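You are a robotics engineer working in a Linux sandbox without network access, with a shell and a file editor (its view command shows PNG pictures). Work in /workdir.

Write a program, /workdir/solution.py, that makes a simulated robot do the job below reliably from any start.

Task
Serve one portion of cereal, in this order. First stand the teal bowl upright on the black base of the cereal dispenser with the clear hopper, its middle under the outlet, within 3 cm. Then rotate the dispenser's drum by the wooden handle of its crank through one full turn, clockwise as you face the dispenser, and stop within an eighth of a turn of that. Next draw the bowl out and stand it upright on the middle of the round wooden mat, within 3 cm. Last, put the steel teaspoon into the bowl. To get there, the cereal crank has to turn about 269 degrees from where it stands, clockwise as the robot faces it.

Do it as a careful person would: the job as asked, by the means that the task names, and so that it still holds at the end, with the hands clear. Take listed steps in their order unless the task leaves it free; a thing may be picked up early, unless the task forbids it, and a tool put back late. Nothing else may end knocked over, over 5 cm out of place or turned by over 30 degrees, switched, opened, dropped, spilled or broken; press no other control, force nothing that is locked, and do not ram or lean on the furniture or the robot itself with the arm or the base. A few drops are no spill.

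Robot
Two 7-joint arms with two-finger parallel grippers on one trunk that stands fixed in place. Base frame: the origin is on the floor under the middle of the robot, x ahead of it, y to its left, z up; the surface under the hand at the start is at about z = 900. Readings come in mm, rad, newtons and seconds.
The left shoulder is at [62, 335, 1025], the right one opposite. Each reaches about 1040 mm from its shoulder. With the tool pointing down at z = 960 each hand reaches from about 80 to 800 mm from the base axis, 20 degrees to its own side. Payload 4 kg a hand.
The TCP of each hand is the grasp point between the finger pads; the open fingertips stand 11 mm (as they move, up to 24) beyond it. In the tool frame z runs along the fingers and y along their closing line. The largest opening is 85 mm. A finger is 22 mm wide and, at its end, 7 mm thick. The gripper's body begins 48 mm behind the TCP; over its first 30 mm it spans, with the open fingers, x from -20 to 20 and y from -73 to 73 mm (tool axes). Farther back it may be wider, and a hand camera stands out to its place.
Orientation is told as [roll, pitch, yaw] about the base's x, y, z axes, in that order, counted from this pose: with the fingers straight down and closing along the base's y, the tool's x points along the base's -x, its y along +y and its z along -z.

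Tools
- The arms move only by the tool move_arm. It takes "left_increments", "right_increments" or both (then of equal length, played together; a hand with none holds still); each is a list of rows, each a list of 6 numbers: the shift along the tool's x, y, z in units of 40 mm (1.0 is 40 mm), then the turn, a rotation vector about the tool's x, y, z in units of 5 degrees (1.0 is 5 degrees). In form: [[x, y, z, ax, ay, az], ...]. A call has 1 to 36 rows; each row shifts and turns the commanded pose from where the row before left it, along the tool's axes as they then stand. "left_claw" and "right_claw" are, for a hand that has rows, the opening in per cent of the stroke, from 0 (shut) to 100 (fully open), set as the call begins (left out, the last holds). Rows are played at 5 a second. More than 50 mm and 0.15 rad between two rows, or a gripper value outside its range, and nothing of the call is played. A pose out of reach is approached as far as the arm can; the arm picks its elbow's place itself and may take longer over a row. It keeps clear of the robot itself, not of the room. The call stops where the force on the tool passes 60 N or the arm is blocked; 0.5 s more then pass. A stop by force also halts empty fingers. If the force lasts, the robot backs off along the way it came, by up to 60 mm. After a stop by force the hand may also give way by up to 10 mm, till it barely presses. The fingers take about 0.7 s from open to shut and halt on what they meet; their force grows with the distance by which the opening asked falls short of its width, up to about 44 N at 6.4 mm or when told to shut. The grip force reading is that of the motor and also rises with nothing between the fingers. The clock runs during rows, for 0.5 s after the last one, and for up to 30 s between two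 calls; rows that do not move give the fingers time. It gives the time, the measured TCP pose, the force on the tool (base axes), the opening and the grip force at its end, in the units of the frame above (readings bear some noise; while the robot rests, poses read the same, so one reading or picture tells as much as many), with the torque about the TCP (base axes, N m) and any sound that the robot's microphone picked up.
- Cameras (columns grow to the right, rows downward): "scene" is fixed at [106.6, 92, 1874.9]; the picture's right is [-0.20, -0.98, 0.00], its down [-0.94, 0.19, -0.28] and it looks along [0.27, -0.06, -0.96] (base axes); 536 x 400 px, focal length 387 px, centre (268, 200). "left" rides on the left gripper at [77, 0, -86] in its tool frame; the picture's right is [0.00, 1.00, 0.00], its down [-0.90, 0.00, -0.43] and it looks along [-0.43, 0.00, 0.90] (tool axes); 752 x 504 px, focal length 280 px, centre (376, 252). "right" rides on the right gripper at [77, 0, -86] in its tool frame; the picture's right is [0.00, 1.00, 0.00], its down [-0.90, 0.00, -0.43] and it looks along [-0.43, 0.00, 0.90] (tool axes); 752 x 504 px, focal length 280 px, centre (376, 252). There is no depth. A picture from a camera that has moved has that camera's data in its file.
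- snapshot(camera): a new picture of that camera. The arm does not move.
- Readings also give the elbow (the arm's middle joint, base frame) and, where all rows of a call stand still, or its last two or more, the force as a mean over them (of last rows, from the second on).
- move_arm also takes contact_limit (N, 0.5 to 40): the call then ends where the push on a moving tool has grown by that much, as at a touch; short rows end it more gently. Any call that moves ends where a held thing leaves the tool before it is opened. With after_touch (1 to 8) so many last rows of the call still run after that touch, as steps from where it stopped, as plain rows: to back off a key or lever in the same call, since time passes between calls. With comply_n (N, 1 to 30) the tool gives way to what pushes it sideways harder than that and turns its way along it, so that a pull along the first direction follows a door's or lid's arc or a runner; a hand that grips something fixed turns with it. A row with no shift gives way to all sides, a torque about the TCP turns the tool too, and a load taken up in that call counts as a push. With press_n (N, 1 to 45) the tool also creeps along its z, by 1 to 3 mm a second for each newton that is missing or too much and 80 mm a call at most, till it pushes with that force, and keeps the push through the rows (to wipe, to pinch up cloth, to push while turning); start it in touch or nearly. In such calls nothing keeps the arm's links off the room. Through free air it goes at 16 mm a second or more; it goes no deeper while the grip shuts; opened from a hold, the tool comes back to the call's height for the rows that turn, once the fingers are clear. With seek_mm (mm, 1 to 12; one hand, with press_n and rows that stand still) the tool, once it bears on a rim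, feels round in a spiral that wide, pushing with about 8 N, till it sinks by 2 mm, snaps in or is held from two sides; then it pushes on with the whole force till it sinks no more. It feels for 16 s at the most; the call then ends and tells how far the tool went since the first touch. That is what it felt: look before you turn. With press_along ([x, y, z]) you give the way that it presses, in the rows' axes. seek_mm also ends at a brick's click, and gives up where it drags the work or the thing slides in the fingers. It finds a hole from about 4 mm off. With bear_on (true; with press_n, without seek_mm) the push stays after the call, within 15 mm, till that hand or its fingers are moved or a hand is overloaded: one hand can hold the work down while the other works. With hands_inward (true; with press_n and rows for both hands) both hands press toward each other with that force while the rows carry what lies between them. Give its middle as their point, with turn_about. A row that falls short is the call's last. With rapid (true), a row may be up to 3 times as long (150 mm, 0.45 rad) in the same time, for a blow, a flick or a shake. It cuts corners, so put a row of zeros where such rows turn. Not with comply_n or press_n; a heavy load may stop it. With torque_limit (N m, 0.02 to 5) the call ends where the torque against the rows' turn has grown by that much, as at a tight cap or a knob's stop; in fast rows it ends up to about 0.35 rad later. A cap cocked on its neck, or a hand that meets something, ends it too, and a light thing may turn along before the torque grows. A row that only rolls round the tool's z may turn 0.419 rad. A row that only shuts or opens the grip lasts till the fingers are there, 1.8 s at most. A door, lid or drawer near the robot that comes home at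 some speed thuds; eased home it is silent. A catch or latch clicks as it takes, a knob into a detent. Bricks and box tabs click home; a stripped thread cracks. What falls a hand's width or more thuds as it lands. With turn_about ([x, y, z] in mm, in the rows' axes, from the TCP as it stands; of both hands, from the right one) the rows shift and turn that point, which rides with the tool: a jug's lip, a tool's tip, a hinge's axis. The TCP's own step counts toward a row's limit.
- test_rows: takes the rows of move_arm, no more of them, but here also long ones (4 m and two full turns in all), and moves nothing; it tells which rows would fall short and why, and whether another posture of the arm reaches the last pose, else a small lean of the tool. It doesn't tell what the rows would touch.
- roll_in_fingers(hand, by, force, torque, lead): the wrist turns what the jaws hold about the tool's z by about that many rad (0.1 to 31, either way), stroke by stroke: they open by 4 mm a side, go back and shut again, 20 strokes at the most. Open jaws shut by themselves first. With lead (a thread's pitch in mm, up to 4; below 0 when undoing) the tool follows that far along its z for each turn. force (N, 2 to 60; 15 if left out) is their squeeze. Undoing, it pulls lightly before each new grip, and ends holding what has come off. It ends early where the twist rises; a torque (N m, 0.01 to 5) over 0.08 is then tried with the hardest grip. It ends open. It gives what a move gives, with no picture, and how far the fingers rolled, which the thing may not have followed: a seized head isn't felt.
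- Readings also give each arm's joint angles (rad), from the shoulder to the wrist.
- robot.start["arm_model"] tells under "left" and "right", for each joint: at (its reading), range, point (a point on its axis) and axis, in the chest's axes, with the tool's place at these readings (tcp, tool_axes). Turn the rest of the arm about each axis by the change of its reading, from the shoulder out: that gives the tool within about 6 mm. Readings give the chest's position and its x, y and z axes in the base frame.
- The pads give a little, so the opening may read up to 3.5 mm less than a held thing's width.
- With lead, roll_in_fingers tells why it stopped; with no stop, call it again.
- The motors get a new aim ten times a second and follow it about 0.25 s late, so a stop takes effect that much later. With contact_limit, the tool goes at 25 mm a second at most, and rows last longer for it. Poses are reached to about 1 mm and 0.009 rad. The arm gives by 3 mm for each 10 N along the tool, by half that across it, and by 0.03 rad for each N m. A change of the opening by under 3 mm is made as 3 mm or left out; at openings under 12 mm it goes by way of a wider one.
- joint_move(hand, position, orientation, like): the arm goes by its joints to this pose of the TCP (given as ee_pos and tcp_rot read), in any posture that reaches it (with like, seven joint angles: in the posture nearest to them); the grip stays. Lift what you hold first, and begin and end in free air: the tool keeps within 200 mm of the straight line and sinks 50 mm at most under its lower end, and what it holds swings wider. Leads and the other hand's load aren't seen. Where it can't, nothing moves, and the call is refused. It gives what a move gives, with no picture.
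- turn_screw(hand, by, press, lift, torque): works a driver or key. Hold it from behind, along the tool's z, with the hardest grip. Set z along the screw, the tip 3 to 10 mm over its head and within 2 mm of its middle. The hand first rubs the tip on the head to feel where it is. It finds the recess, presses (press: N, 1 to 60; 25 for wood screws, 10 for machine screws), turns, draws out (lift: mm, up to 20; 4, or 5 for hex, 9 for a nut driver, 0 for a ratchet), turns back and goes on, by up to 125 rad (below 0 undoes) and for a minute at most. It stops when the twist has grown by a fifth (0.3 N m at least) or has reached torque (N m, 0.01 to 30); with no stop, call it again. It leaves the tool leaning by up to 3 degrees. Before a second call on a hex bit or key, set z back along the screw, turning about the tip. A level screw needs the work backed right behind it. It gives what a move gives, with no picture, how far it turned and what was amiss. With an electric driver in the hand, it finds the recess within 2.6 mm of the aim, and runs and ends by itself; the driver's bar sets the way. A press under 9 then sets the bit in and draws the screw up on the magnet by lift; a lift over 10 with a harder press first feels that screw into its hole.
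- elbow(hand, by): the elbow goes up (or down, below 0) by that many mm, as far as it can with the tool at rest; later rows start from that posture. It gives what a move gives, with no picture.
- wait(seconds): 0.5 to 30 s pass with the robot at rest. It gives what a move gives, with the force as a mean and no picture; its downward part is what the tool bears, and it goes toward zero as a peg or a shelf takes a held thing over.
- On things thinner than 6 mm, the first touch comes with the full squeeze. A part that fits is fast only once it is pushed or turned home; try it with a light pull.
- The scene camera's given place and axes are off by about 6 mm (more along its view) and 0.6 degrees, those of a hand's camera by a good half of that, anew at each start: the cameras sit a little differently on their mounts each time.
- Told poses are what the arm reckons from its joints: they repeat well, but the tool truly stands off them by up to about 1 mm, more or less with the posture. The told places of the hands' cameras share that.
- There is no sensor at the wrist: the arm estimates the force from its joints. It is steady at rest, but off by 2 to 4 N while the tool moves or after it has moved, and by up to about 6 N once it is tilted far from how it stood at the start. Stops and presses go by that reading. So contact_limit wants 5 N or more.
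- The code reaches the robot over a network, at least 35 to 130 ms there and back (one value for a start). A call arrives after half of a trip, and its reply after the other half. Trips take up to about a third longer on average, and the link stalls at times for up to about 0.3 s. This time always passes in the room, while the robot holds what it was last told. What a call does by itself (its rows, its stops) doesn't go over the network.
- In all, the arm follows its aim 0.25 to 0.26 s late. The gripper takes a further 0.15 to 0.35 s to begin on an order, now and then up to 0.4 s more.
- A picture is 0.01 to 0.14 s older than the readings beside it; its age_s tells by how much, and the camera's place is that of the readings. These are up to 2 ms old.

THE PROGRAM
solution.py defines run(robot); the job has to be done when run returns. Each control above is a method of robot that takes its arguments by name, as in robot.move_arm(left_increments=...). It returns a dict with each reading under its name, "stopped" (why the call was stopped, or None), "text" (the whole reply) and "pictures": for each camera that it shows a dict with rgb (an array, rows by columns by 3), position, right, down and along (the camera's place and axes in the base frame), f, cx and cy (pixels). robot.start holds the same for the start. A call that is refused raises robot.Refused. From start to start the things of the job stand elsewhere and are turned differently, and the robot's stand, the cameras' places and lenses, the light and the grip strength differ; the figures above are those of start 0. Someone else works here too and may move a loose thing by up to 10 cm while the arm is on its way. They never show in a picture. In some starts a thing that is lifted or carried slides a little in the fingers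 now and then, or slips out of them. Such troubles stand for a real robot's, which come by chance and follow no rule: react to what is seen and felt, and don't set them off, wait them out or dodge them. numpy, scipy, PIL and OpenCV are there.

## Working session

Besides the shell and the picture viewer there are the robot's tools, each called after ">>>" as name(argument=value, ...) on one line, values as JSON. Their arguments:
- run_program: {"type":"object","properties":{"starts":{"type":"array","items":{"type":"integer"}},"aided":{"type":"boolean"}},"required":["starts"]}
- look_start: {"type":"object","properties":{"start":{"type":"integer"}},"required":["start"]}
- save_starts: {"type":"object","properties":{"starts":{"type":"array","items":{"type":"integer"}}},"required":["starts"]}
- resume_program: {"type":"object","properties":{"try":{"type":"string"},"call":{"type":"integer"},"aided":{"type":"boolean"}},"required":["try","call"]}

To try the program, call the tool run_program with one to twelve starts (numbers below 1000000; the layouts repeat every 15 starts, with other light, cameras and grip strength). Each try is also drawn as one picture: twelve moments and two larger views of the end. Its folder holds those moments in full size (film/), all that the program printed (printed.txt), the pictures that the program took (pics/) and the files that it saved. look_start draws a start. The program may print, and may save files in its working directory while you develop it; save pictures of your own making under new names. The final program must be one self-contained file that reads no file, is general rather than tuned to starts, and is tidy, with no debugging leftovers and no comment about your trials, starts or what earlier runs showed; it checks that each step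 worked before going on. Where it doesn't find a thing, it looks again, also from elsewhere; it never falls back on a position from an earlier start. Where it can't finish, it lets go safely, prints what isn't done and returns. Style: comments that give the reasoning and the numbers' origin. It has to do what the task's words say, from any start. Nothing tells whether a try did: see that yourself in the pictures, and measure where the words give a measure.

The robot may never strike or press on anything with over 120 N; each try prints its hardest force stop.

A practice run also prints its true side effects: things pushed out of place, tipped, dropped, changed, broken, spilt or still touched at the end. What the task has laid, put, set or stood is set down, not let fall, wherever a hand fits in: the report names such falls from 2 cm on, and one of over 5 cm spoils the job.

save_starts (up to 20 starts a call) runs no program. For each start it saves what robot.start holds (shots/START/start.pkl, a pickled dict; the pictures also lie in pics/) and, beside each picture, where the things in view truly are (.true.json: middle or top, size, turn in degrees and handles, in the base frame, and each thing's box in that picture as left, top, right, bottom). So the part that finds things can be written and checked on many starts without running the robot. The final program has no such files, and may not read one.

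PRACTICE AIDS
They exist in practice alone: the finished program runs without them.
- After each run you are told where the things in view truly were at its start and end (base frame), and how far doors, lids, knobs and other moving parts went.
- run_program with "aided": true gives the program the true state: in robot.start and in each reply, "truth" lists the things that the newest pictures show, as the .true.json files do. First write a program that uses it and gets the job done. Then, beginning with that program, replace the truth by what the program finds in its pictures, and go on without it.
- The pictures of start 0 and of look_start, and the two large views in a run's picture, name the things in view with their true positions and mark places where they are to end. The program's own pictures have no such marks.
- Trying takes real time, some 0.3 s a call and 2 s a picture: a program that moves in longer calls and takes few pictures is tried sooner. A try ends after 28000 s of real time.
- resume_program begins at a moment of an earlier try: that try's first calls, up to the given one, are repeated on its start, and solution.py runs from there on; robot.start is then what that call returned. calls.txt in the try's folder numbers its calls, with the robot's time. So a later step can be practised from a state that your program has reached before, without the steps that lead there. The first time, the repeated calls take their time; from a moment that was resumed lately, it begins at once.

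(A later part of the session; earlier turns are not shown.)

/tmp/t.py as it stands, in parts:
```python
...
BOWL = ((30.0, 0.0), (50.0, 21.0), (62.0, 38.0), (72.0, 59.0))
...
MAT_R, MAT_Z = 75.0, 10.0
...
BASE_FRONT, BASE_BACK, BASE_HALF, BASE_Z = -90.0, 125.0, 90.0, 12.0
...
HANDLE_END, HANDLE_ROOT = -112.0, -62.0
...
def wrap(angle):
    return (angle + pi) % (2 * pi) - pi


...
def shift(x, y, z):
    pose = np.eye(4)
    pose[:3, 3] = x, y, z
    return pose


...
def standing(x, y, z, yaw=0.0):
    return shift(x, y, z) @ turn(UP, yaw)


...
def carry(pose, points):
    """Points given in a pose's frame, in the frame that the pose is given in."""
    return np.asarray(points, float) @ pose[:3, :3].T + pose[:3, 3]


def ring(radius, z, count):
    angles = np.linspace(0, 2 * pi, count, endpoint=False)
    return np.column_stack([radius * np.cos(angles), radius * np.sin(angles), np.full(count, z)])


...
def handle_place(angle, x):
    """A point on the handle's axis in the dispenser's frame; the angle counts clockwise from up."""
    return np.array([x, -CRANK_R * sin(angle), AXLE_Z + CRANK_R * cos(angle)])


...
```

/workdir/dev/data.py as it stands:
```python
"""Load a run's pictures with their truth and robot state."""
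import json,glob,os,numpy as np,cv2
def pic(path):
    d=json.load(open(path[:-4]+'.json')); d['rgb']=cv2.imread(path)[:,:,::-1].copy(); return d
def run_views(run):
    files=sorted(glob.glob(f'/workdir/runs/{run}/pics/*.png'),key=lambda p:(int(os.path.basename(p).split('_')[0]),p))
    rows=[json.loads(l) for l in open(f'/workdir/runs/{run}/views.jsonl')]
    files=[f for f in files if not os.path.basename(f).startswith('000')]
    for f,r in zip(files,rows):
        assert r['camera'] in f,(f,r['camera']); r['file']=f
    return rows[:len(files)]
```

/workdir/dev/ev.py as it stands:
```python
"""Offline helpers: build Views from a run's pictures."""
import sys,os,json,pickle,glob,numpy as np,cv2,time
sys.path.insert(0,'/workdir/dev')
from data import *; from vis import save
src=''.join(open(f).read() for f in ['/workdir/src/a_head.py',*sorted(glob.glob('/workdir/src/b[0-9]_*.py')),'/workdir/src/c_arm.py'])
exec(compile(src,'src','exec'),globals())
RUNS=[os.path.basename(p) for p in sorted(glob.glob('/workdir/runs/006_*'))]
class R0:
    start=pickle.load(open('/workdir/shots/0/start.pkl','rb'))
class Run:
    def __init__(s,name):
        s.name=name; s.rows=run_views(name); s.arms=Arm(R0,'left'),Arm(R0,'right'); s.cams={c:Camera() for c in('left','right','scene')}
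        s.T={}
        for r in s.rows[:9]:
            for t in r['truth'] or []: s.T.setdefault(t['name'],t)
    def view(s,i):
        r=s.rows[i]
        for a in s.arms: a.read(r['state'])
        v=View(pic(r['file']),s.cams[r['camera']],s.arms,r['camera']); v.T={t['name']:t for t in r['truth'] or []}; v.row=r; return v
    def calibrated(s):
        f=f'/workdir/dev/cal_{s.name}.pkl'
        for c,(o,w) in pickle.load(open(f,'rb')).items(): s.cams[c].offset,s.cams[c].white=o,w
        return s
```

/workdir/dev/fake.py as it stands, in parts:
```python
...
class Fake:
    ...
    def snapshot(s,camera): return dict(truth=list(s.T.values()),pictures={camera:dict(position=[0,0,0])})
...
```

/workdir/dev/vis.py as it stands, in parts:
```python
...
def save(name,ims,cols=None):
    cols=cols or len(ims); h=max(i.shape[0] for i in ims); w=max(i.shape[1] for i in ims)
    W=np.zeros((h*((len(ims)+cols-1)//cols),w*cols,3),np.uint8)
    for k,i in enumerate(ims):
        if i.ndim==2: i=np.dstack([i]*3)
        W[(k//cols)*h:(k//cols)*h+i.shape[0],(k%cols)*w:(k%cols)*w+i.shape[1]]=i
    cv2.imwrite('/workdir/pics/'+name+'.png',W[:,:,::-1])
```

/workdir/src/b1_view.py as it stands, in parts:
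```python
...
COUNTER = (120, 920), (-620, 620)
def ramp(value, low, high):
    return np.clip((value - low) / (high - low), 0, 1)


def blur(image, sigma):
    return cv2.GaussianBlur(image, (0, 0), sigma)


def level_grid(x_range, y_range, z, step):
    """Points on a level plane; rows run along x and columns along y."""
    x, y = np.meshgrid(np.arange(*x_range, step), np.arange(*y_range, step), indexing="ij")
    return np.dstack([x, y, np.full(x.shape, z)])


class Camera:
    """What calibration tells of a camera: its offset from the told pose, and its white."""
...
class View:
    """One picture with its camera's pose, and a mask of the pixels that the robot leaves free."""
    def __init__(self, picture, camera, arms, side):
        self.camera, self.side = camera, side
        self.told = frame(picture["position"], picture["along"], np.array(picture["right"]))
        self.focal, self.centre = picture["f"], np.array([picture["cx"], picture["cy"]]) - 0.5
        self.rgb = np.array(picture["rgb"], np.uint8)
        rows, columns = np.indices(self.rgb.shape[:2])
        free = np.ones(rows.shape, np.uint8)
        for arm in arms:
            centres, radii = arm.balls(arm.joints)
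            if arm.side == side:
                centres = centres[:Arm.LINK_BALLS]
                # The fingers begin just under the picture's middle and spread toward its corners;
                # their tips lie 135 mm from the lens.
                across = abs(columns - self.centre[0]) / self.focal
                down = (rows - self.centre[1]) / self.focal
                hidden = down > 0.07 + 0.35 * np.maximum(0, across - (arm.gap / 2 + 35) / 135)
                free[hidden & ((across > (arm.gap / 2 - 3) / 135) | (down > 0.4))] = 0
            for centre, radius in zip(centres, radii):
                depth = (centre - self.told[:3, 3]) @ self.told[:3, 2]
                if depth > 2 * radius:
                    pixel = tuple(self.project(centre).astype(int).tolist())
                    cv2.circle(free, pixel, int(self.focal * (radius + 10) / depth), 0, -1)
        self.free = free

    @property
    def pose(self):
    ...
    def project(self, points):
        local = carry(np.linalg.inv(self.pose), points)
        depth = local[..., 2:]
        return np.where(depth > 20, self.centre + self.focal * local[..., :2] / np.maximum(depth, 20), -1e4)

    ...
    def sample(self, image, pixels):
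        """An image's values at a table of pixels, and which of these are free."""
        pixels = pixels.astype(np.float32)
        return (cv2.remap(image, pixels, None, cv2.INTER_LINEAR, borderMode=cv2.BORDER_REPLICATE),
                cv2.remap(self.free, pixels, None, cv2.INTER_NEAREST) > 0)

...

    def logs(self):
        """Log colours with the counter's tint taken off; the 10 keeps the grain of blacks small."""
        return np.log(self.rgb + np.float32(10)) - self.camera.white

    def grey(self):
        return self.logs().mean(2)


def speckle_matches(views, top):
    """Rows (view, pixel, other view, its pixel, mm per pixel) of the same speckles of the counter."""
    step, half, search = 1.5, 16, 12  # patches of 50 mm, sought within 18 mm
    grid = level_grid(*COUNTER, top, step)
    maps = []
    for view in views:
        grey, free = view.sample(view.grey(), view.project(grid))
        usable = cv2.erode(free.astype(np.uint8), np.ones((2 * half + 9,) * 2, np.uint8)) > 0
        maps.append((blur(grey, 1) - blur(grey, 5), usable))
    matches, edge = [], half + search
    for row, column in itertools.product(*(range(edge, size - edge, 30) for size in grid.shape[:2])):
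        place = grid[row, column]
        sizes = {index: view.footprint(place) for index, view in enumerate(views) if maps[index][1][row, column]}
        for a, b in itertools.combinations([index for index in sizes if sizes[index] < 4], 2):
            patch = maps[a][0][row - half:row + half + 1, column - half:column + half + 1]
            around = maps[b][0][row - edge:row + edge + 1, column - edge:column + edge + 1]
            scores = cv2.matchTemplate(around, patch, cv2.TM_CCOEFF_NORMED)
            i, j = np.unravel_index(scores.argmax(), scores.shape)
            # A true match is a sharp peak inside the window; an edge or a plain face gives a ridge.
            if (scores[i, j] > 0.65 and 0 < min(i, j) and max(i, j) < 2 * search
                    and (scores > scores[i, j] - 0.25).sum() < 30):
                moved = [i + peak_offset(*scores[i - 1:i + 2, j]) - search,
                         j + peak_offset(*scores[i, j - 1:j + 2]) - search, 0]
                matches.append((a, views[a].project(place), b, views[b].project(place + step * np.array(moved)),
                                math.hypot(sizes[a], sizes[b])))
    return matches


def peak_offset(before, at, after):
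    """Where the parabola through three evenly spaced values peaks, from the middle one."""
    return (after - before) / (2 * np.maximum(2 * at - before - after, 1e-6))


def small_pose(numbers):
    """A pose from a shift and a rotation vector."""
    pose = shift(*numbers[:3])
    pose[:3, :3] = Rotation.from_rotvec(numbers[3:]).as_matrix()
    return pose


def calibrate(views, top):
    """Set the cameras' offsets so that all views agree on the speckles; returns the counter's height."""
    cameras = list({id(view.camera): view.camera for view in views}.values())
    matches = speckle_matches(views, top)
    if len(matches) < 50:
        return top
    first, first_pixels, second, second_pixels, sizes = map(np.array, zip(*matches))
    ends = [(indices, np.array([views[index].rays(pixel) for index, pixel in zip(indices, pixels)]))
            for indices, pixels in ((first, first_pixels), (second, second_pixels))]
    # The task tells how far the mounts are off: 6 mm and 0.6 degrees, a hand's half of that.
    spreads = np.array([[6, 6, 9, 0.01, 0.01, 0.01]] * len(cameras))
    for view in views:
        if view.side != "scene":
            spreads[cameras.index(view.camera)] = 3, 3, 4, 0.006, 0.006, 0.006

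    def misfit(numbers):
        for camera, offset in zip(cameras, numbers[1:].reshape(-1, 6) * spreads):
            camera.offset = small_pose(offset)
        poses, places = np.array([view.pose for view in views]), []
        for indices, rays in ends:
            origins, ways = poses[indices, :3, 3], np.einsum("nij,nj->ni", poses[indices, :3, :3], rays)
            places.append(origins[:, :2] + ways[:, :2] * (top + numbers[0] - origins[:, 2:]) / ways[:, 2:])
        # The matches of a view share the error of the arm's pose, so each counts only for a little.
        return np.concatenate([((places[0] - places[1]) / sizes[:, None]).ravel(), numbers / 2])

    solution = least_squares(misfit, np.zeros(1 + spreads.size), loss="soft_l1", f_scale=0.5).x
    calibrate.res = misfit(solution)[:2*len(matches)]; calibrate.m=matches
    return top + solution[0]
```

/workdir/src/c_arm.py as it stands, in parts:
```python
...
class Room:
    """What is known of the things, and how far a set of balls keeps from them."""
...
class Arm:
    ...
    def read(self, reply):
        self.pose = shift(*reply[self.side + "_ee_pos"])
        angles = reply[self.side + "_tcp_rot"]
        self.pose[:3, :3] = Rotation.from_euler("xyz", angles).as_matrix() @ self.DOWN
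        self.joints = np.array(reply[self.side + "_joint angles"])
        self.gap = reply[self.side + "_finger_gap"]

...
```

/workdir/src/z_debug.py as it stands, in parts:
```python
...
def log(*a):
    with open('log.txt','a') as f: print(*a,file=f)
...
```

View /workdir/pics/m.png

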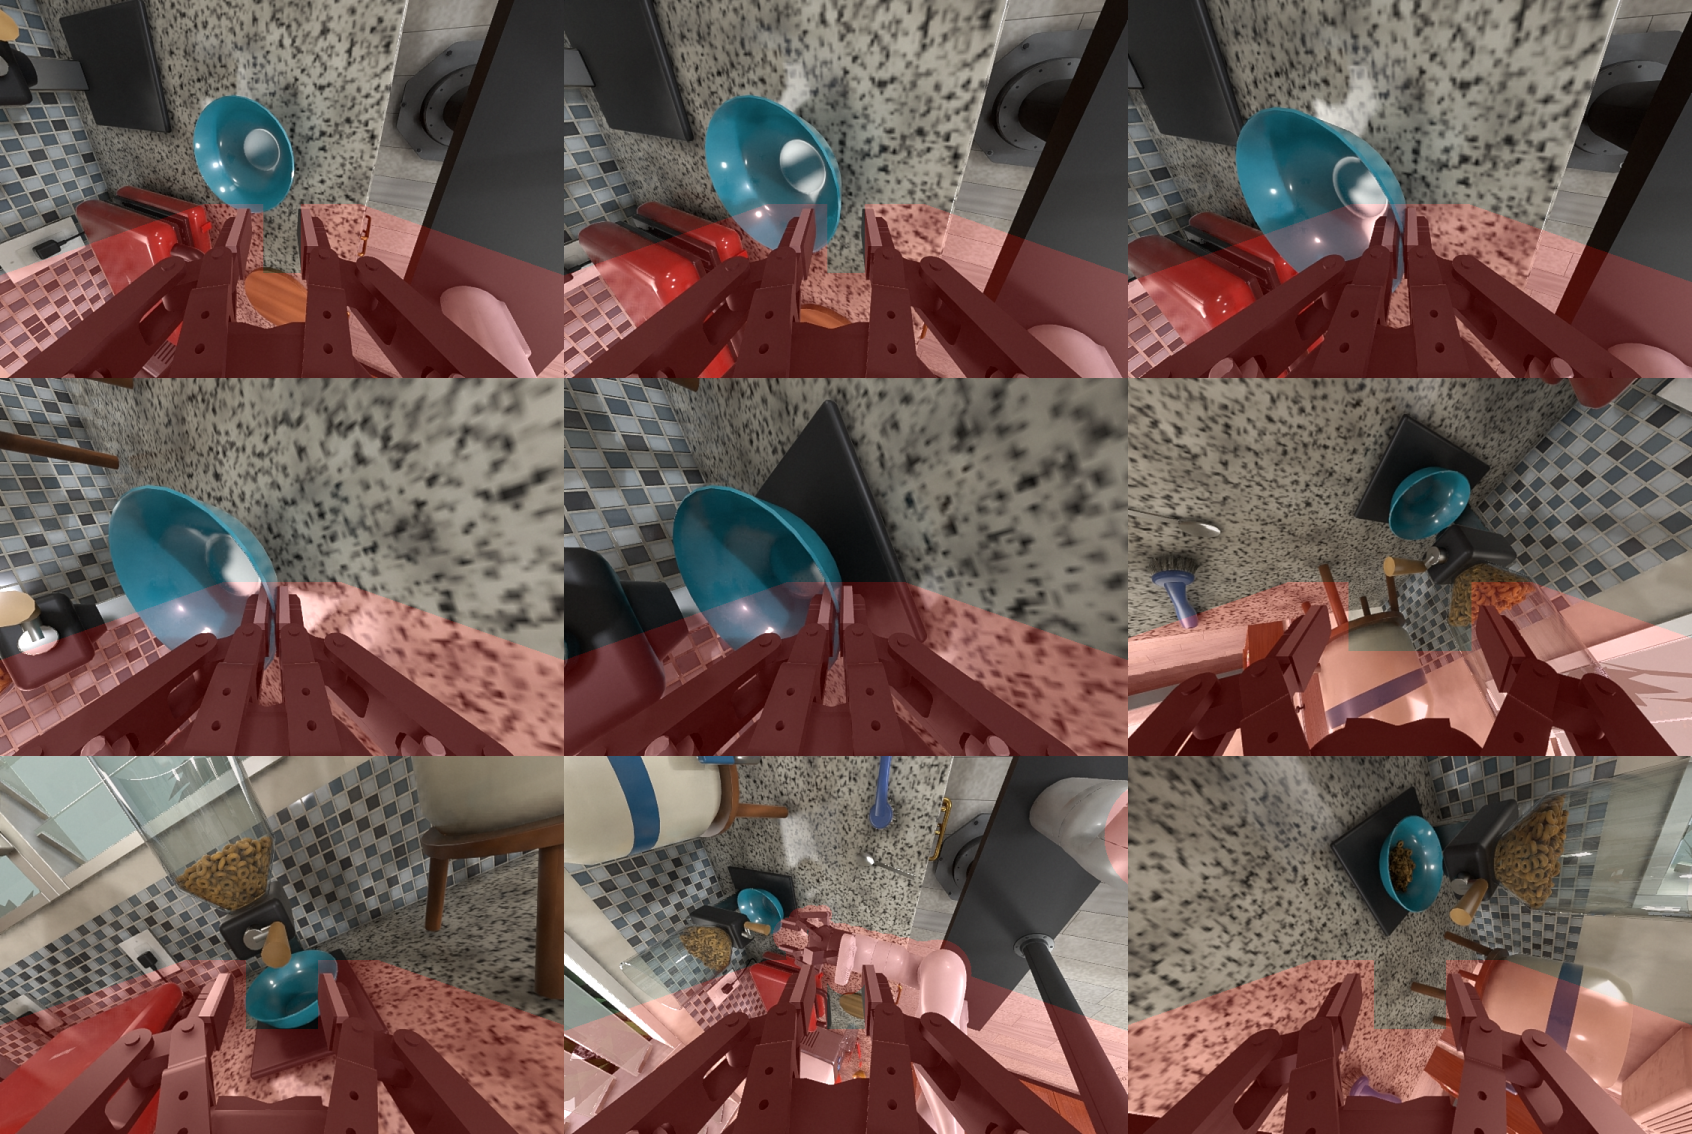

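```bash
cd /workdir; python3 - <<'E'
s=open('src/b1_view.py').read()
s=s.replace("""                across = abs(columns - self.centre[0]) / self.focal
                down = (rows - self.centre[1]) / self.focal
                hidden = down > 0.07 + 0.35 * np.maximum(0, across - (arm.gap / 2 + 35) / 135)
                free[hidden & ((across > (arm.gap / 2 - 3) / 135) | (down > 0.4))] = 0
""","""                across = abs(columns - self.centre[0]) / self.focal - arm.gap / 2 / 135
                outline = np.interp(across, (-0.04, -0.02, 0.18, 0.23, 0.4, 1.2), (0.4, 0.07, 0.07, 0.26, 0.28, 0.72))
                free[rows > self.centre[1] + self.focal * outline] = 0
""")
s=s.replace("""        self.free = free
""","""        self.free = free
        self.features = {}
""")
s=s.replace("""    def logs(self):
        \"\"\"Log colours with the counter's tint taken off; the 10 keeps the grain of blacks small.\"\"\"
        return np.log(self.rgb + np.float32(10)) - self.camera.white

    def grey(self):
        return self.logs().mean(2)
""","""    def logs(self):
        \"\"\"Log colours, 0 for the counter's own; the 10 keeps the grain of blacks small.\"\"\"
        return np.log(self.rgb + np.float32(10)) - self.camera.white

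    def feature(self, name):
        \"\"\"For each pixel, from 0 to 1, how much it has this colour.\"\"\"
        if name not in self.features:
            self.features[name] = COLOURS[name](*cv2.split(blur(self.logs(), 0.7)))
        return self.features[name]
""")
s=s.replace("view.sample(view.grey(), view","view.sample(view.logs().mean(2), view")
s=s.replace("""def blur(image""","""# In log colours the counter scatters by 0.04. The things read (red - green, green - blue): bowl
# (-0.9, -0.2), mat, handle and cereal (0.2, 0.25), crock's band (-0.35, -0.27), press (0.5, 0).
COLOURS = {
    "teal": lambda r, g, b: ramp(2 * g - r - b, 0.1, 0.6),
    "wood": lambda r, g, b: ramp(np.minimum(r - g, g - b), 0.02, 0.16),
    "blue": lambda r, g, b: ramp(np.minimum(g - r, b - g), 0.08, 0.22) * ramp(2 * g - r - b, 0.45, 0.3),
    "red": lambda r, g, b: ramp(r - 2 * g + b, 0.05, 0.4),
    "dark": lambda r, g, b: ramp((r + g + b) / 3, 0.2, -0.9),
}


def blur(image""")
s=s.replace("""    calibrate.res = misfit(solution)[:2*len(matches)]; calibrate.m=matches
""","""    calibrate.res = misfit(solution)[:2*len(matches)]
""")
s=s.replace("""    matches = speckle_matches(views, top)
""","""    grid = level_grid(*COUNTER, top, 8)
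    for camera in cameras:
        samples = [view.sample(view.logs(), view.project(grid)) for view in views if view.camera is camera]
        colours = np.vstack([colours[free] for colours, free in samples])
        greys = colours.mean(1, keepdims=True)
        # Most of what lies in the counter's plane is the counter, so the median is its colour.
        camera.white = camera.white + np.median(colours - greys, 0) + np.median(greys)
    matches = speckle_matches(views, top)
""")
s=s.replace("numbers / 2])","numbers / 2, 8 * numbers[:1]])")
s=s.replace("[[6, 6, 9, 0.01","[[6, 6, 12, 0.01").replace("= 3, 3, 4, 0.006","= 3, 3, 7, 0.006")
open('src/b1_view.py','w').write(s)
E
cat > src/b2_fit.py <<'E'
# ------------------------------------------------------------------ finding things

def agreement(views, colour, points):
    """For a table of points, the colour's mean over the views that see them.

    Only where a thing truly is do views from different places agree on its colour.
    """
    total, count = 0, 0.3
    for view in views:
        values, free = view.sample(view.feature(colour), view.project(points))
        total, count = total + values * free, count + free
    return (total / count).astype(np.float32)


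def match_shape(image, step, distance, inside, outside, yaw=0.0):
    """Everywhere, an image's mean within a shape less its mean around it.

    distance(x, y) is the distance from the shape's outline, below 0 within; inside and outside
    are ranges of it.
    """
    reach = np.arange(-int(240 / step), int(240 / step) + 1) * step
    x, y = np.meshgrid(reach, reach, indexing="ij")
    off = distance(x * cos(yaw) + y * sin(yaw), y * cos(yaw) - x * sin(yaw))
    masks = [(low < off) & (off <= high) for low, high in (inside, outside)]
    kernel = masks[0] / masks[0].sum() - masks[1] / masks[1].sum()
    return cv2.filter2D(image, -1, kernel, borderType=cv2.BORDER_CONSTANT)


def disc(radius):
    return lambda x, y: np.hypot(x, y) - radius


def box(front, back, half):
    return lambda x, y: np.maximum(np.maximum(front - x, x - back), abs(y) - half)


def best_place(grid, scores):
    index = np.unravel_index(scores.argmax(), scores.shape)
    return scores[index], grid[index]


def outline_edges(view, colour, points, window, cover):
    """Where the outline of the points' convex hull truly runs in a view, sought within window mm.

    Gives for each edge found the weights that make its model point of the points, the outline's
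    outward normal and the edge's pixel, and then the share of the free outline that was found.
    """
    pixels = view.project(points)
    if pixels.min() < -2000 or pixels.max() > 2500:
        return None
    corners = cv2.convexHull(pixels.astype(np.float32), returnPoints=False)[:, 0]
    sides = np.roll(pixels[corners], -1, 0) - pixels[corners]
    lengths = np.linalg.norm(sides, axis=1)
    ends = np.cumsum(lengths)
    stations = np.arange(0.5, ends[-1], max(3, ends[-1] / 120))
    side = np.searchsorted(ends, stations)
    first, second = corners[side], corners[(side + 1) % len(corners)]
    # Half-way in the picture is nearer to the nearer end than half-way in space.
    depths = carry(np.linalg.inv(view.pose), points)[:, 2]
    rest = (ends[side] - stations) / lengths[side]
    share = rest / depths[first] / (rest / depths[first] + (1 - rest) / depths[second])
    weights = np.zeros((len(stations), len(points)))
    weights[np.arange(len(stations)), first], weights[np.arange(len(stations)), second] = share, 1 - share
    places, along = view.project(weights @ points), sides[side] / lengths[side, None]
    normals = along[:, ::-1] * [1, -1]

    reach = 2 + int(window * view.focal / depths.mean())
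    offsets = np.arange(-reach - 3, reach + 4)
    # Each profile across the outline is a mean of five, which evens out the counter's speckles.
    table = (places[:, None, None] + offsets[:, None, None] * normals[:, None, None]
             + np.linspace(-3, 3, 5)[:, None] * along[:, None, None]).reshape(len(places), -1, 2)
    values, free = view.sample(view.feature(colour), table)
    if cover:
        free &= view.sample(view.feature(cover), table)[0] < 0.2
    profiles = values.reshape(len(places), -1, 5).mean(2)
    free = free.reshape(len(places), -1, 5).all(2)
    drops = cv2.filter2D(profiles, -1, np.array([[0.3, 0.4, 0.3, 0, -0.3, -0.4, -0.3]]))[:, 3:-3]
    free = cv2.erode(free.astype(np.uint8), np.ones((1, 7), np.uint8))[:, 3:-3] > 0
    # Of two edges alike the nearer is taken.
    best = (drops * free * (1 - 0.4 * (offsets[3:-3] / reach) ** 2)).argmax(1)
    rows, inner = np.arange(len(places)), np.clip(best, 1, 2 * reach - 1)
    found = (best == inner) & (drops[rows, best] > 0.17) & free[rows, inner - 1] & free[rows, inner + 1]
    moved = best - reach + np.clip(peak_offset(*(drops[rows, inner + k] for k in (-1, 0, 1))), -1, 1)
    return weights[found], normals[found], (places + moved[:, None] * normals)[found], free[:, reach].sum()


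def fit_outlines(views, parts, spreads, windows):
    """Fit the outlines of convex parts to the views.

    A part is (colour, colour of what may cover it, function from the numbers to its points); the
    numbers start at 0 and are expected within their spreads. Gives the numbers and, for each
    part, how many edges agree with it and their share of its free outline.
    """
    numbers = np.zeros(len(spreads))
    for window in windows:
        found = [(index, view, *edges) for index, (colour, cover, points) in enumerate(parts) for view in views
                 if (edges := outline_edges(view, colour, points(numbers * spreads), window, cover))]

        def misses(numbers):
            models = [points(numbers * spreads) for _, _, points in parts]
            return [((view.project(weights @ models[index]) - pixels) * normals).sum(1)
                    for index, view, weights, normals, pixels, _ in found]

        # The prior keeps what the pictures leave open; edges count for little, as they err alike.
        scale = max(0.7, window / 6)
        numbers = least_squares(
            lambda numbers: np.concatenate([*(scale * np.arctan(miss / scale) for miss in misses(numbers)),
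                                            2 * numbers]), numbers, max_nfev=15).x
    agree, free = np.zeros((2, len(parts)))
    for (index, *_, count), miss in zip(found, misses(numbers)):
        agree[index] += (abs(miss) < 1.5).sum()
        free[index] += count
    return numbers * spreads, agree, agree / np.maximum(free, 1)


BOWL_POINTS = np.vstack([ring(radius, z, 48) for radius, z in BOWL])
MAT_POINTS = np.vstack([ring(MAT_R, z, 48) for z in (0, -MAT_Z)])
BASE_POINTS = np.array(list(itertools.product((BASE_FRONT, BASE_BACK), (-BASE_HALF, BASE_HALF), (0, BASE_Z))))


def handle_points(angle):
    return np.vstack([handle_place(angle, x) + ring(radius, 0, 16)[:, ::-1]
                      for x, radius in ((HANDLE_END, HANDLE_R[0]), (HANDLE_ROOT, HANDLE_R[1]))])


HANDLE_R = [10.0, 8.0]


class Eyes:
    """Takes pictures and finds the things in them. What is not found is given as None."""

    def __init__(self, robot, room, arms):
        self.robot, self.room, self.arms = robot, room, arms
        self.cameras = {side: Camera() for side in ("left", "right", "scene")}

    def views(self, reply):
        return [View(picture, self.cameras[side], self.arms, side) for side, picture in reply["pictures"].items()]

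    def look(self, *sides):
        return [view for side in sides for view in self.views(self.robot.snapshot(camera=side))]

    def counter(self, height, step=4.0):
        return level_grid(*COUNTER, self.room.top + height, step)

    def dispenser(self, views, guess=None):
        """The dispenser's pose and its crank's angle."""
        if guess is None:
            # The cereal in the hopper tells where it stands, the base and the handle how it is turned.
            grid = self.counter(BASE_Z)
            dark = agreement(views, "dark", grid)
            cereal = blur(agreement(views, "wood", self.counter(235)), 5)
            candidates = []
            for yaw in np.radians(range(0, 360, 5)):
                base = match_shape(dark, 4, box(BASE_FRONT, BASE_BACK, BASE_HALF), (-50, -4), (4, 24), yaw)
                score, (x, y, _) = best_place(grid, base + 0.5 * cereal)
                pose = standing(x, y, self.room.top, yaw)
                candidates.append((score + 0.2 * self.handle(views, pose)[0], pose))
            guess = max(candidates, key=lambda candidate: candidate[0])[1]

        def pose(numbers):
            return guess @ standing(numbers[0], numbers[1], 0, numbers[2])

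        base = "dark", "teal", lambda numbers: carry(pose(numbers), BASE_POINTS)
        guess = pose(fit_outlines(views, [base], [15, 15, 0.1], (20, 8))[0])
        angle = self.handle(views, guess)[1]
        handle = "wood", None, lambda numbers: carry(pose(numbers), handle_points(angle + numbers[3]))
        numbers, agree, shares = fit_outlines(views, [base, handle], [5, 5, 0.03, 0.2], (5, 3))
        self.q=agree,shares
        return (pose(numbers), angle + numbers[3]) if min(agree) > 15 and min(shares) > 0.3 else None

    def handle(self, views, dispenser):
        """How well the crank's handle shows at its likeliest angle, and that angle."""
        angles = np.radians(range(0, 360, 5))
        axes = np.array([[handle_place(angle, x) for x in np.linspace(HANDLE_END, HANDLE_ROOT, 8)]
                         for angle in angles])
        spots = axes[:, :, None] + ring(6, 0, 6)[:, ::-1]
        scores = agreement(views, "wood", carry(dispenser, spots.reshape(len(angles), -1, 3))).mean(1)
        return scores.max(), angles[scores.argmax()]

    def bowl(self, views, guess=None):
        """The pose of a standing bowl."""
        if guess is None:
            grid = self.counter(RIM_Z)
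            scores = match_shape(agreement(views, "teal", grid), 4, disc(RIM_R), (-30, -3), (8, 30))
            guess = shift(*best_place(grid, scores)[1] - [0, 0, RIM_Z - 5])
        return self.fit_bowl(views, guess, [25, 25, 6, 0.05, 0.05], (30, 12, 5, 3))

    def held_bowl(self, views, guess):
        return self.fit_bowl(views, guess, [8, 8, 8, 0.1, 0.1], (20, 8, 3, 2))

    def fit_bowl(self, views, guess, spreads, windows):
        def pose(numbers):
            return guess @ shift(0, 0, RIM_Z) @ small_pose([*numbers, 0]) @ shift(0, 0, -RIM_Z)

        numbers, agree, shares = fit_outlines(
            views, [("teal", None, lambda numbers: carry(pose(numbers), BOWL_POINTS))], spreads, windows)
        self.q=agree,shares
        return pose(numbers) if agree[0] > 25 and shares[0] > 0.35 else None

    def mat(self, views, guess=None):
        """The middle of the mat's top."""
        if guess is None:
            grid = self.counter(MAT_Z)
            scores = match_shape(agreement(views, "wood", grid), 4, disc(MAT_R), (-75, -3), (5, 30))
            guess = best_place(grid, scores)[1]
        numbers, agree, shares = fit_outlines(
            views, [("wood", "teal", lambda numbers: MAT_POINTS + guess + [*numbers, 0])], [20, 20], (15, 6, 3))
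        self.q=agree,shares
        return guess + [*numbers, 0] if agree[0] > 25 and shares[0] > 0.5 else None


E
cd dev; cat > t_cal.py <<'E'
from ev import *
for n in (sys.argv[1:] or RUNS):
    r=Run(n); V=[r.view(i) for i in range(min(7,len(r.rows)))]
    V+=[View(pic(f'/workdir/runs/{n}/pics/000_{c}.png'),r.cams[c],[],c) for c in ()]
    t=time.time(); top=calibrate(V,900.); res=calibrate.res
    print(n,len(V),'top %.1f'%top,'n',len(res)//2,'mad %.2f px p95 %.2f'%(np.median(abs(res)),np.percentile(abs(res),95)),*[k.offset[:3,3].round(1) for k in r.cams.values()])
    pickle.dump({c:(k.offset,k.white) for c,k in r.cams.items()},open(f'/workdir/dev/cal_{n}.pkl','wb'))
E
python3 t_cal.py
cat > t_disp.py <<'E'
from ev import *
np.set_printoptions(suppress=True,precision=1,linewidth=200)
for n in (sys.argv[1:] or RUNS):
    r=Run(n).calibrated(); E=Eyes(None,Room(),r.arms)
    groups=[(range(7),False)]; idx=[i for i,x in enumerate(r.rows) if 'measure_dispenser' in x['who']]
    groups+=[(idx[k:k+2],True) for k in range(0,len(idx),2)]
    g=None
    for ids,use in groups:
        V=[r.view(i) for i in ids]; T={}
        for v in V: T.update(v.T)
        sp=T['spot under the cereal dispenser']; D=standing(*sp['top'][:2],900,radians(sp['yaw']+90))
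        t=time.time(); o=E.dispenser(V,g if use else None)
        if o is None: print(n,list(ids),'NONE',E.q); continue
        g=o[0]; d=np.linalg.inv(D)@g
        print(n,len(V),d[:2,3],'yaw %.1f'%np.degrees(np.arctan2(d[1,0],d[0,0])),'crank %.1f'%np.degrees(wrap(o[1]-radians(T['cereal crank']['now']))),E.q[0],E.q[1]*100,'%.1fs'%(time.time()-t))
E
python3 t_disp.py
```

```text
006_start16 7 top 900.0 n 1082 mad 0.06 px p95 0.26 [-0.6 -1.7 -2. ] [ 0.1 -0.7  3. ] [-1.7  2.2  3.5]
006_start17 7 top 900.0 n 1436 mad 0.06 px p95 0.26 [ 2.8 -1.4 -1.4] [ 3.3  2.  -4.8] [1.  1.1 7.3]
006_start18 7 top 900.0 n 1206 mad 0.06 px p95 0.23 [ 0.2 -2.  -8. ] [-1.3 -0.6  4.1] [ 5.2  4.4 -0.2]
006_start20 7 top 900.0 n 985 mad 0.08 px p95 0.31 [1.4 1.7 0.5] [-3.7  0.2  2.5] [-1.4  1.4  0.6]
006_start21 7 top 900.0 n 854 mad 0.06 px p95 0.22 [-1.3  4.5 -2.1] [  0.4   2.4 -10.1] [2.5 6.6 4.4]
006_start22 7 top 900.0 n 1087 mad 0.05 px p95 0.30 [2.2 1.8 2. ] [ 0.2 -2.8 -2.7] [-1.3 -1.8  4. ]
006_start23 7 top 900.0 n 1037 mad 0.06 px p95 0.24 [-3.4 -1.6 -0.6] [ 0.5 -1.  -4.7] [-5.7  0.4 -1.4]
006_start24 7 top 900.0 n 1061 mad 0.07 px p95 0.25 [ 1.2 -0.8  5.4] [-0.1 -0.8  0.2] [-1.7 10.6  5.6]
006_start25 7 top 900.0 n 790 mad 0.07 px p95 0.26 [ 3.6 -1.9 11.1] [-2.1  0.6 -1.1] [ 2.   0.3 16.9]
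006_start26 7 top 900.0 n 1292 mad 0.10 px p95 0.38 [ 2.8  0.2 -8.2] [ -0.4  -1.7 -10.3] [-1.4 10.  -4.9]
006_start27 7 top 900.0 n 1162 mad 0.08 px p95 0.27 [ 2.6 -0.3 -4.1] [-0.8  2.5 -6.8] [-3.9 -0.  -4.8]
006_start29 7 top 900.0 n 1098 mad 0.05 px p95 0.28 [ 0.5  2.2 -0.1] [ 0.2  3.3 -0.8] [ 3.2 -7.1 -8.2]
006_start16 7 [1.9 0.5] yaw -0.0 crank 1.0 [506.  99.] [68.6 48.3] 0.7s
006_start16 2 [2.1 2.3] yaw 0.3 crank -3.1 [120.  39.] [50.  40.6] 0.1s
006_start16 2 [2.4 2.1] yaw 0.5 crank -3.7 [109.  43.] [60.9 45.7] 0.1s
006_start16 [24, 25] NONE (array([110.,  26.]), array([0.6, 0.3]))
006_start17 7 [0.1 1.5] yaw -0.1 crank 3.8 [516.  68.] [77.5 51.1] 0.5s
006_start17 2 [1.  1.3] yaw -0.1 crank -1.9 [130.  42.] [54.2 46.2] 0.1s
006_start17 2 [0.5 0.4] yaw 0.1 crank -0.6 [116.  53.] [64.1 59.6] 0.1s
006_start17 2 [1.3 0.7] yaw 0.1 crank 3.5 [112.  41.] [64.7 42.7] 0.1s
006_start18 7 [ 1.4 -0.6] yaw 0.1 crank 3.3 [466.  54.] [78.7 42.9] 0.6s
006_start18 2 [-2.3 -0.5] yaw -0.1 crank -3.3 [132.  46.] [55.  50.5] 0.1s
006_start18 2 [ 1.9 -0.7] yaw -0.1 crank -1.4 [120.  38.] [66.3 42.2] 0.1s
006_start18 2 [ 1.2 -0.2] yaw 0.3 crank 5.2 [121.  33.] [69.9 34. ] 0.1s
006_start20 7 [-1.3  1.3] yaw 0.4 crank 4.1 [461.  95.] [66.2 56.9] 0.6s
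006_start20 2 [-0.6  1.1] yaw -0.5 crank -0.1 [111.  53.] [46.2 57.6] 0.1s
006_start20 2 [-0.1  1.2] yaw -0.1 crank -2.2 [87. 53.] [47.8 58.2] 0.1s
006_start20 2 [0.1 2.6] yaw -0.2 crank 8.5 [92. 45.] [52.6 48.4] 0.1s
006_start21 7 [-1.   0.1] yaw 0.2 crank 2.7 [391.  89.] [67.9 73. ] 0.5s
006_start21 2 [-2.5  1.3] yaw -0.2 crank -0.8 [128.  47.] [53.6 51.1] 0.1s
006_start21 2 [-3.2  0.8] yaw -0.2 crank -1.3 [98. 52.] [54.4 55.9] 0.1s
006_start21 2 [-5.2  1. ] yaw -0.2 crank 8.0 [103.  42.] [59.2 43.3] 0.1s
006_start22 7 [2.2 1.1] yaw 0.3 crank 2.0 [359.  89.] [55.  60.1] 0.5s
006_start23 7 [1.6 2.2] yaw -0.0 crank 0.3 [446.  84.] [67.  51.2] 0.5s
006_start23 2 [1.5 2.3] yaw -0.0 crank -1.3 [121.  48.] [50.4 52.7] 0.1s
006_start23 2 [1.8 2.2] yaw 0.4 crank -2.4 [108.  41.] [59.7 46.1] 0.1s
006_start23 2 [2.3 2.2] yaw -0.0 crank 8.5 [96. 34.] [54.9 35.4] 0.1s
006_start24 7 [-0.   0.3] yaw 0.3 crank -2.4 [500. 103.] [71.8 61.3] 0.6s
006_start24 2 [-1.1  1.3] yaw -0.3 crank 0.8 [128.  47.] [53.3 48.5] 0.1s
006_start24 2 [0.7 1.5] yaw -0.3 crank -1.3 [126.  39.] [69.6 42.9] 0.1s
006_start24 2 [0.  1.2] yaw -0.1 crank 6.1 [122.  36.] [70.1 38.7] 0.1s
006_start25 7 [0.9 0.5] yaw 0.3 crank 5.9 [385. 113.] [53.  66.1] 0.6s
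006_start25 2 [2.  2.4] yaw -0.3 crank -1.7 [114.  39.] [48.5 42.4] 0.1s
006_start25 2 [2.3 2. ] yaw -0.3 crank -1.7 [101.  51.] [55.8 55.4] 0.1s
006_start25 2 [2.5 2.3] yaw -0.3 crank 11.3 [107.  31.] [61.1 33. ] 0.1s
006_start26 7 [-1.4 -0.5] yaw -0.2 crank -0.9 [470.  66.] [78.3 48.9] 0.5s
006_start26 2 [-1.4  0.4] yaw -0.7 crank -0.8 [95. 44.] [39.6 49.4] 0.1s
006_start26 2 [-0.9  0.3] yaw -0.7 crank -1.5 [83. 43.] [47.4 49.4] 0.1s
006_start26 [29, 30] NONE (array([84., 27.]), array([0.5, 0.3]))
006_start27 7 [-0.9 -0.1] yaw -0.1 crank -2.0 [385.  62.] [69.4 48.1] 0.5s
006_start29 7 [ 1.  -1.6] yaw 1.0 crank -0.6 [357.  57.] [56.6 43.8] 0.5s
```

```bash
cd /workdir/dev; cat > t_dims.py <<'E'
from ev import *
np.set_printoptions(suppress=True,precision=1,linewidth=200)
A=[];B=[];ims=[]
for n in RUNS:
    r=Run(n).calibrated()
    idx=[i for i,x in enumerate(r.rows) if 'measure_dispenser' in x['who'] or 'turn_crank' in x['who']]
    for ids in (list(range(7))+idx[:2],idx[6:8]):
        V=[r.view(i) for i in ids]; T={}
        if not V: continue
        for v in V: T.update(v.T)
        sp=T['spot under the cereal dispenser']; D=standing(*sp['top'][:2],900,radians(sp['yaw']+90)); a=radians(T['cereal crank']['now'])
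        bp=lambda p: carry(D,list(itertools.product((-90+p[0],125+p[1]),(-90+p[2],90+p[3]),(0+p[5],12+p[4]))))
        hp=lambda p: carry(D,np.vstack([handle_place(a,x)+[0,p[4],p[5]]+ring(rr,0,16)[:,::-1] for x,rr in((-112+p[0],10+p[2]),(-62+p[1],8+p[3]))]))
        p,ag,sh=fit_outlines(V,[('dark','teal',bp)],[5,5,5,5,3,3],(8,5,3)); q,ag2,sh2=fit_outlines(V,[('wood',None,hp)],[5,5,3,3,4,4],(6,4,3))
        print(n,len(V),p,sh*100,'|',q,sh2*100)
        if len(V)>2: A.append(p);B.append(q)
        for v in V[-2:]:
            P=v.project(hp(q)); c=P.mean(0); M=np.array([[4,0,100-4*c[0]],[0,4,100-4*c[1]]])
            im=cv2.warpAffine(v.rgb,M,(200,200),flags=cv2.INTER_CUBIC); h=cv2.convexHull((P*4+M[:,2]).astype(np.float32)); cv2.polylines(im,[np.int32(h)],True,(0,255,0)); ims.append(im)
print(np.median(A,0),np.std(A,0),np.median(B,0),np.std(B,0)); save('m',ims,9)
E
python3 t_dims.py
```

```text
006_start16 9 [ 1.6  0.5  1.6 -0.2 -2.4  1.3] [73.7] | [0.3 3.8 2.2 0.8 0.2 0.3] [84.6]
006_start16 2 [ 2.8 -0.8  1.8 -1.3 -1.6 -0.6] [81.] | [-1.1  7.4  1.3  1.1  0.4  0. ] [76.4]
006_start17 9 [ 1.1  0.7  1.2  1.4 -3.6  0.7] [79.] | [ 1.4  4.6  2.5  1.   0.2 -0.2] [83.1]
006_start17 2 [ 2.   1.   0.9  0.6 -3.3 -0.4] [83.7] | [0.  2.  1.3 0.9 0.9 0.1] [81.6]
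006_start18 9 [ 1.8  3.3 -0.8 -0.6 -3.6  0.5] [76.3] | [ 0.6  5.   2.7  1.1 -1.6  0.1] [85.3]
006_start18 2 [ 2.   2.   0.4 -0.8 -2.7 -0.3] [86.] | [-1.4  1.5  1.5  1.2  0.4  0.8] [73.6]
006_start20 9 [ 0.2 -0.5  1.3  0.1 -3.2 -0.5] [67.7] | [-0.2  2.6  2.4  0.8 -0.1 -0.5] [87.7]
006_start20 2 [ 0.5  1.2  2.6 -1.1 -0.4 -0.4] [70.1] | [-1.7  5.6  1.5  1.   0.9  0.3] [81.3]
006_start21 9 [-0.  -0.9  0.8  1.2 -3.2 -0.7] [65.5] | [-0.4  6.1  1.8  0.5 -0.4  0.2] [90.9]
006_start21 2 [ 0.2 -1.8  1.1  0.9 -2.4 -0.8] [67.8] | [-2.1  6.8  1.8  1.1  0.6 -0.1] [80.2]
006_start22 7 [ 1.6  2.6  0.1  1.8 -2.4  1.3] [55.4] | [0.4 2.8 2.  0.7 0.3 0.3] [91.2]
006_start23 9 [ 1.2 -0.3  2.1  1.8 -3.2  1.2] [74.4] | [ 0.1  3.2  2.2  0.7  0.6 -0.6] [88.7]
006_start23 2 [ 2.  -1.   2.1 -1.6 -0.8  0.3] [78.9] | [-1.9  6.8  1.3  0.9  0.1 -0.3] [82.2]
006_start24 9 [ 0.1 -0.8  1.1 -0.1 -2.4 -0.4] [70.3] | [-1.4  3.6  2.   0.4 -0.1 -0.3] [90.8]
006_start24 2 [ 0.4 -0.4  1.4  0.3 -3.4 -0.6] [84.5] | [-1.3  3.3  1.9  0.9  1.5 -0.7] [78.8]
006_start25 9 [ 1.5 -1.3  1.2  0.4 -2.1  0.7] [55.7] | [ 0.2  4.1  1.9  0.4  0.  -0.9] [85.4]
006_start25 2 [ 2.7 -2.1  1.9 -2.  -1.1 -0.1] [77.5] | [-1.9  6.8  1.5  0.9  0.9  0. ] [83.5]
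006_start26 9 [-1.3  1.6 -0.5 -0.3 -3.7  0.7] [74.6] | [-2.3  6.   2.7  0.5 -1.4  0.5] [90.1]
006_start26 2 [-0.7  2.9  0.2  1.3 -3.  -1.2] [63.8] | [ 0.1  2.6  1.9  0.9 -0.8  0.6] [63.4]
006_start27 7 [-0.1  0.1 -0.3 -0.3 -2.9  0. ] [71.] | [-0.7  1.3  2.7  1.3 -1.6  0.1] [90.1]
006_start29 7 [ 0.9  1.7 -1.3  2.2 -3.1  0.6] [61.8] | [ 0.5  2.5  3.2  1.1 -1.1 -0.1] [87.2]
[ 1.   0.3  0.9  0.3 -3.1  0.6] [0.9 1.4 1.  1.  0.5 0.7] [ 0.1  3.7  2.3  0.8 -0.1 -0. ] [0.9 1.4 0.4 0.3 0.8 0.4]
```

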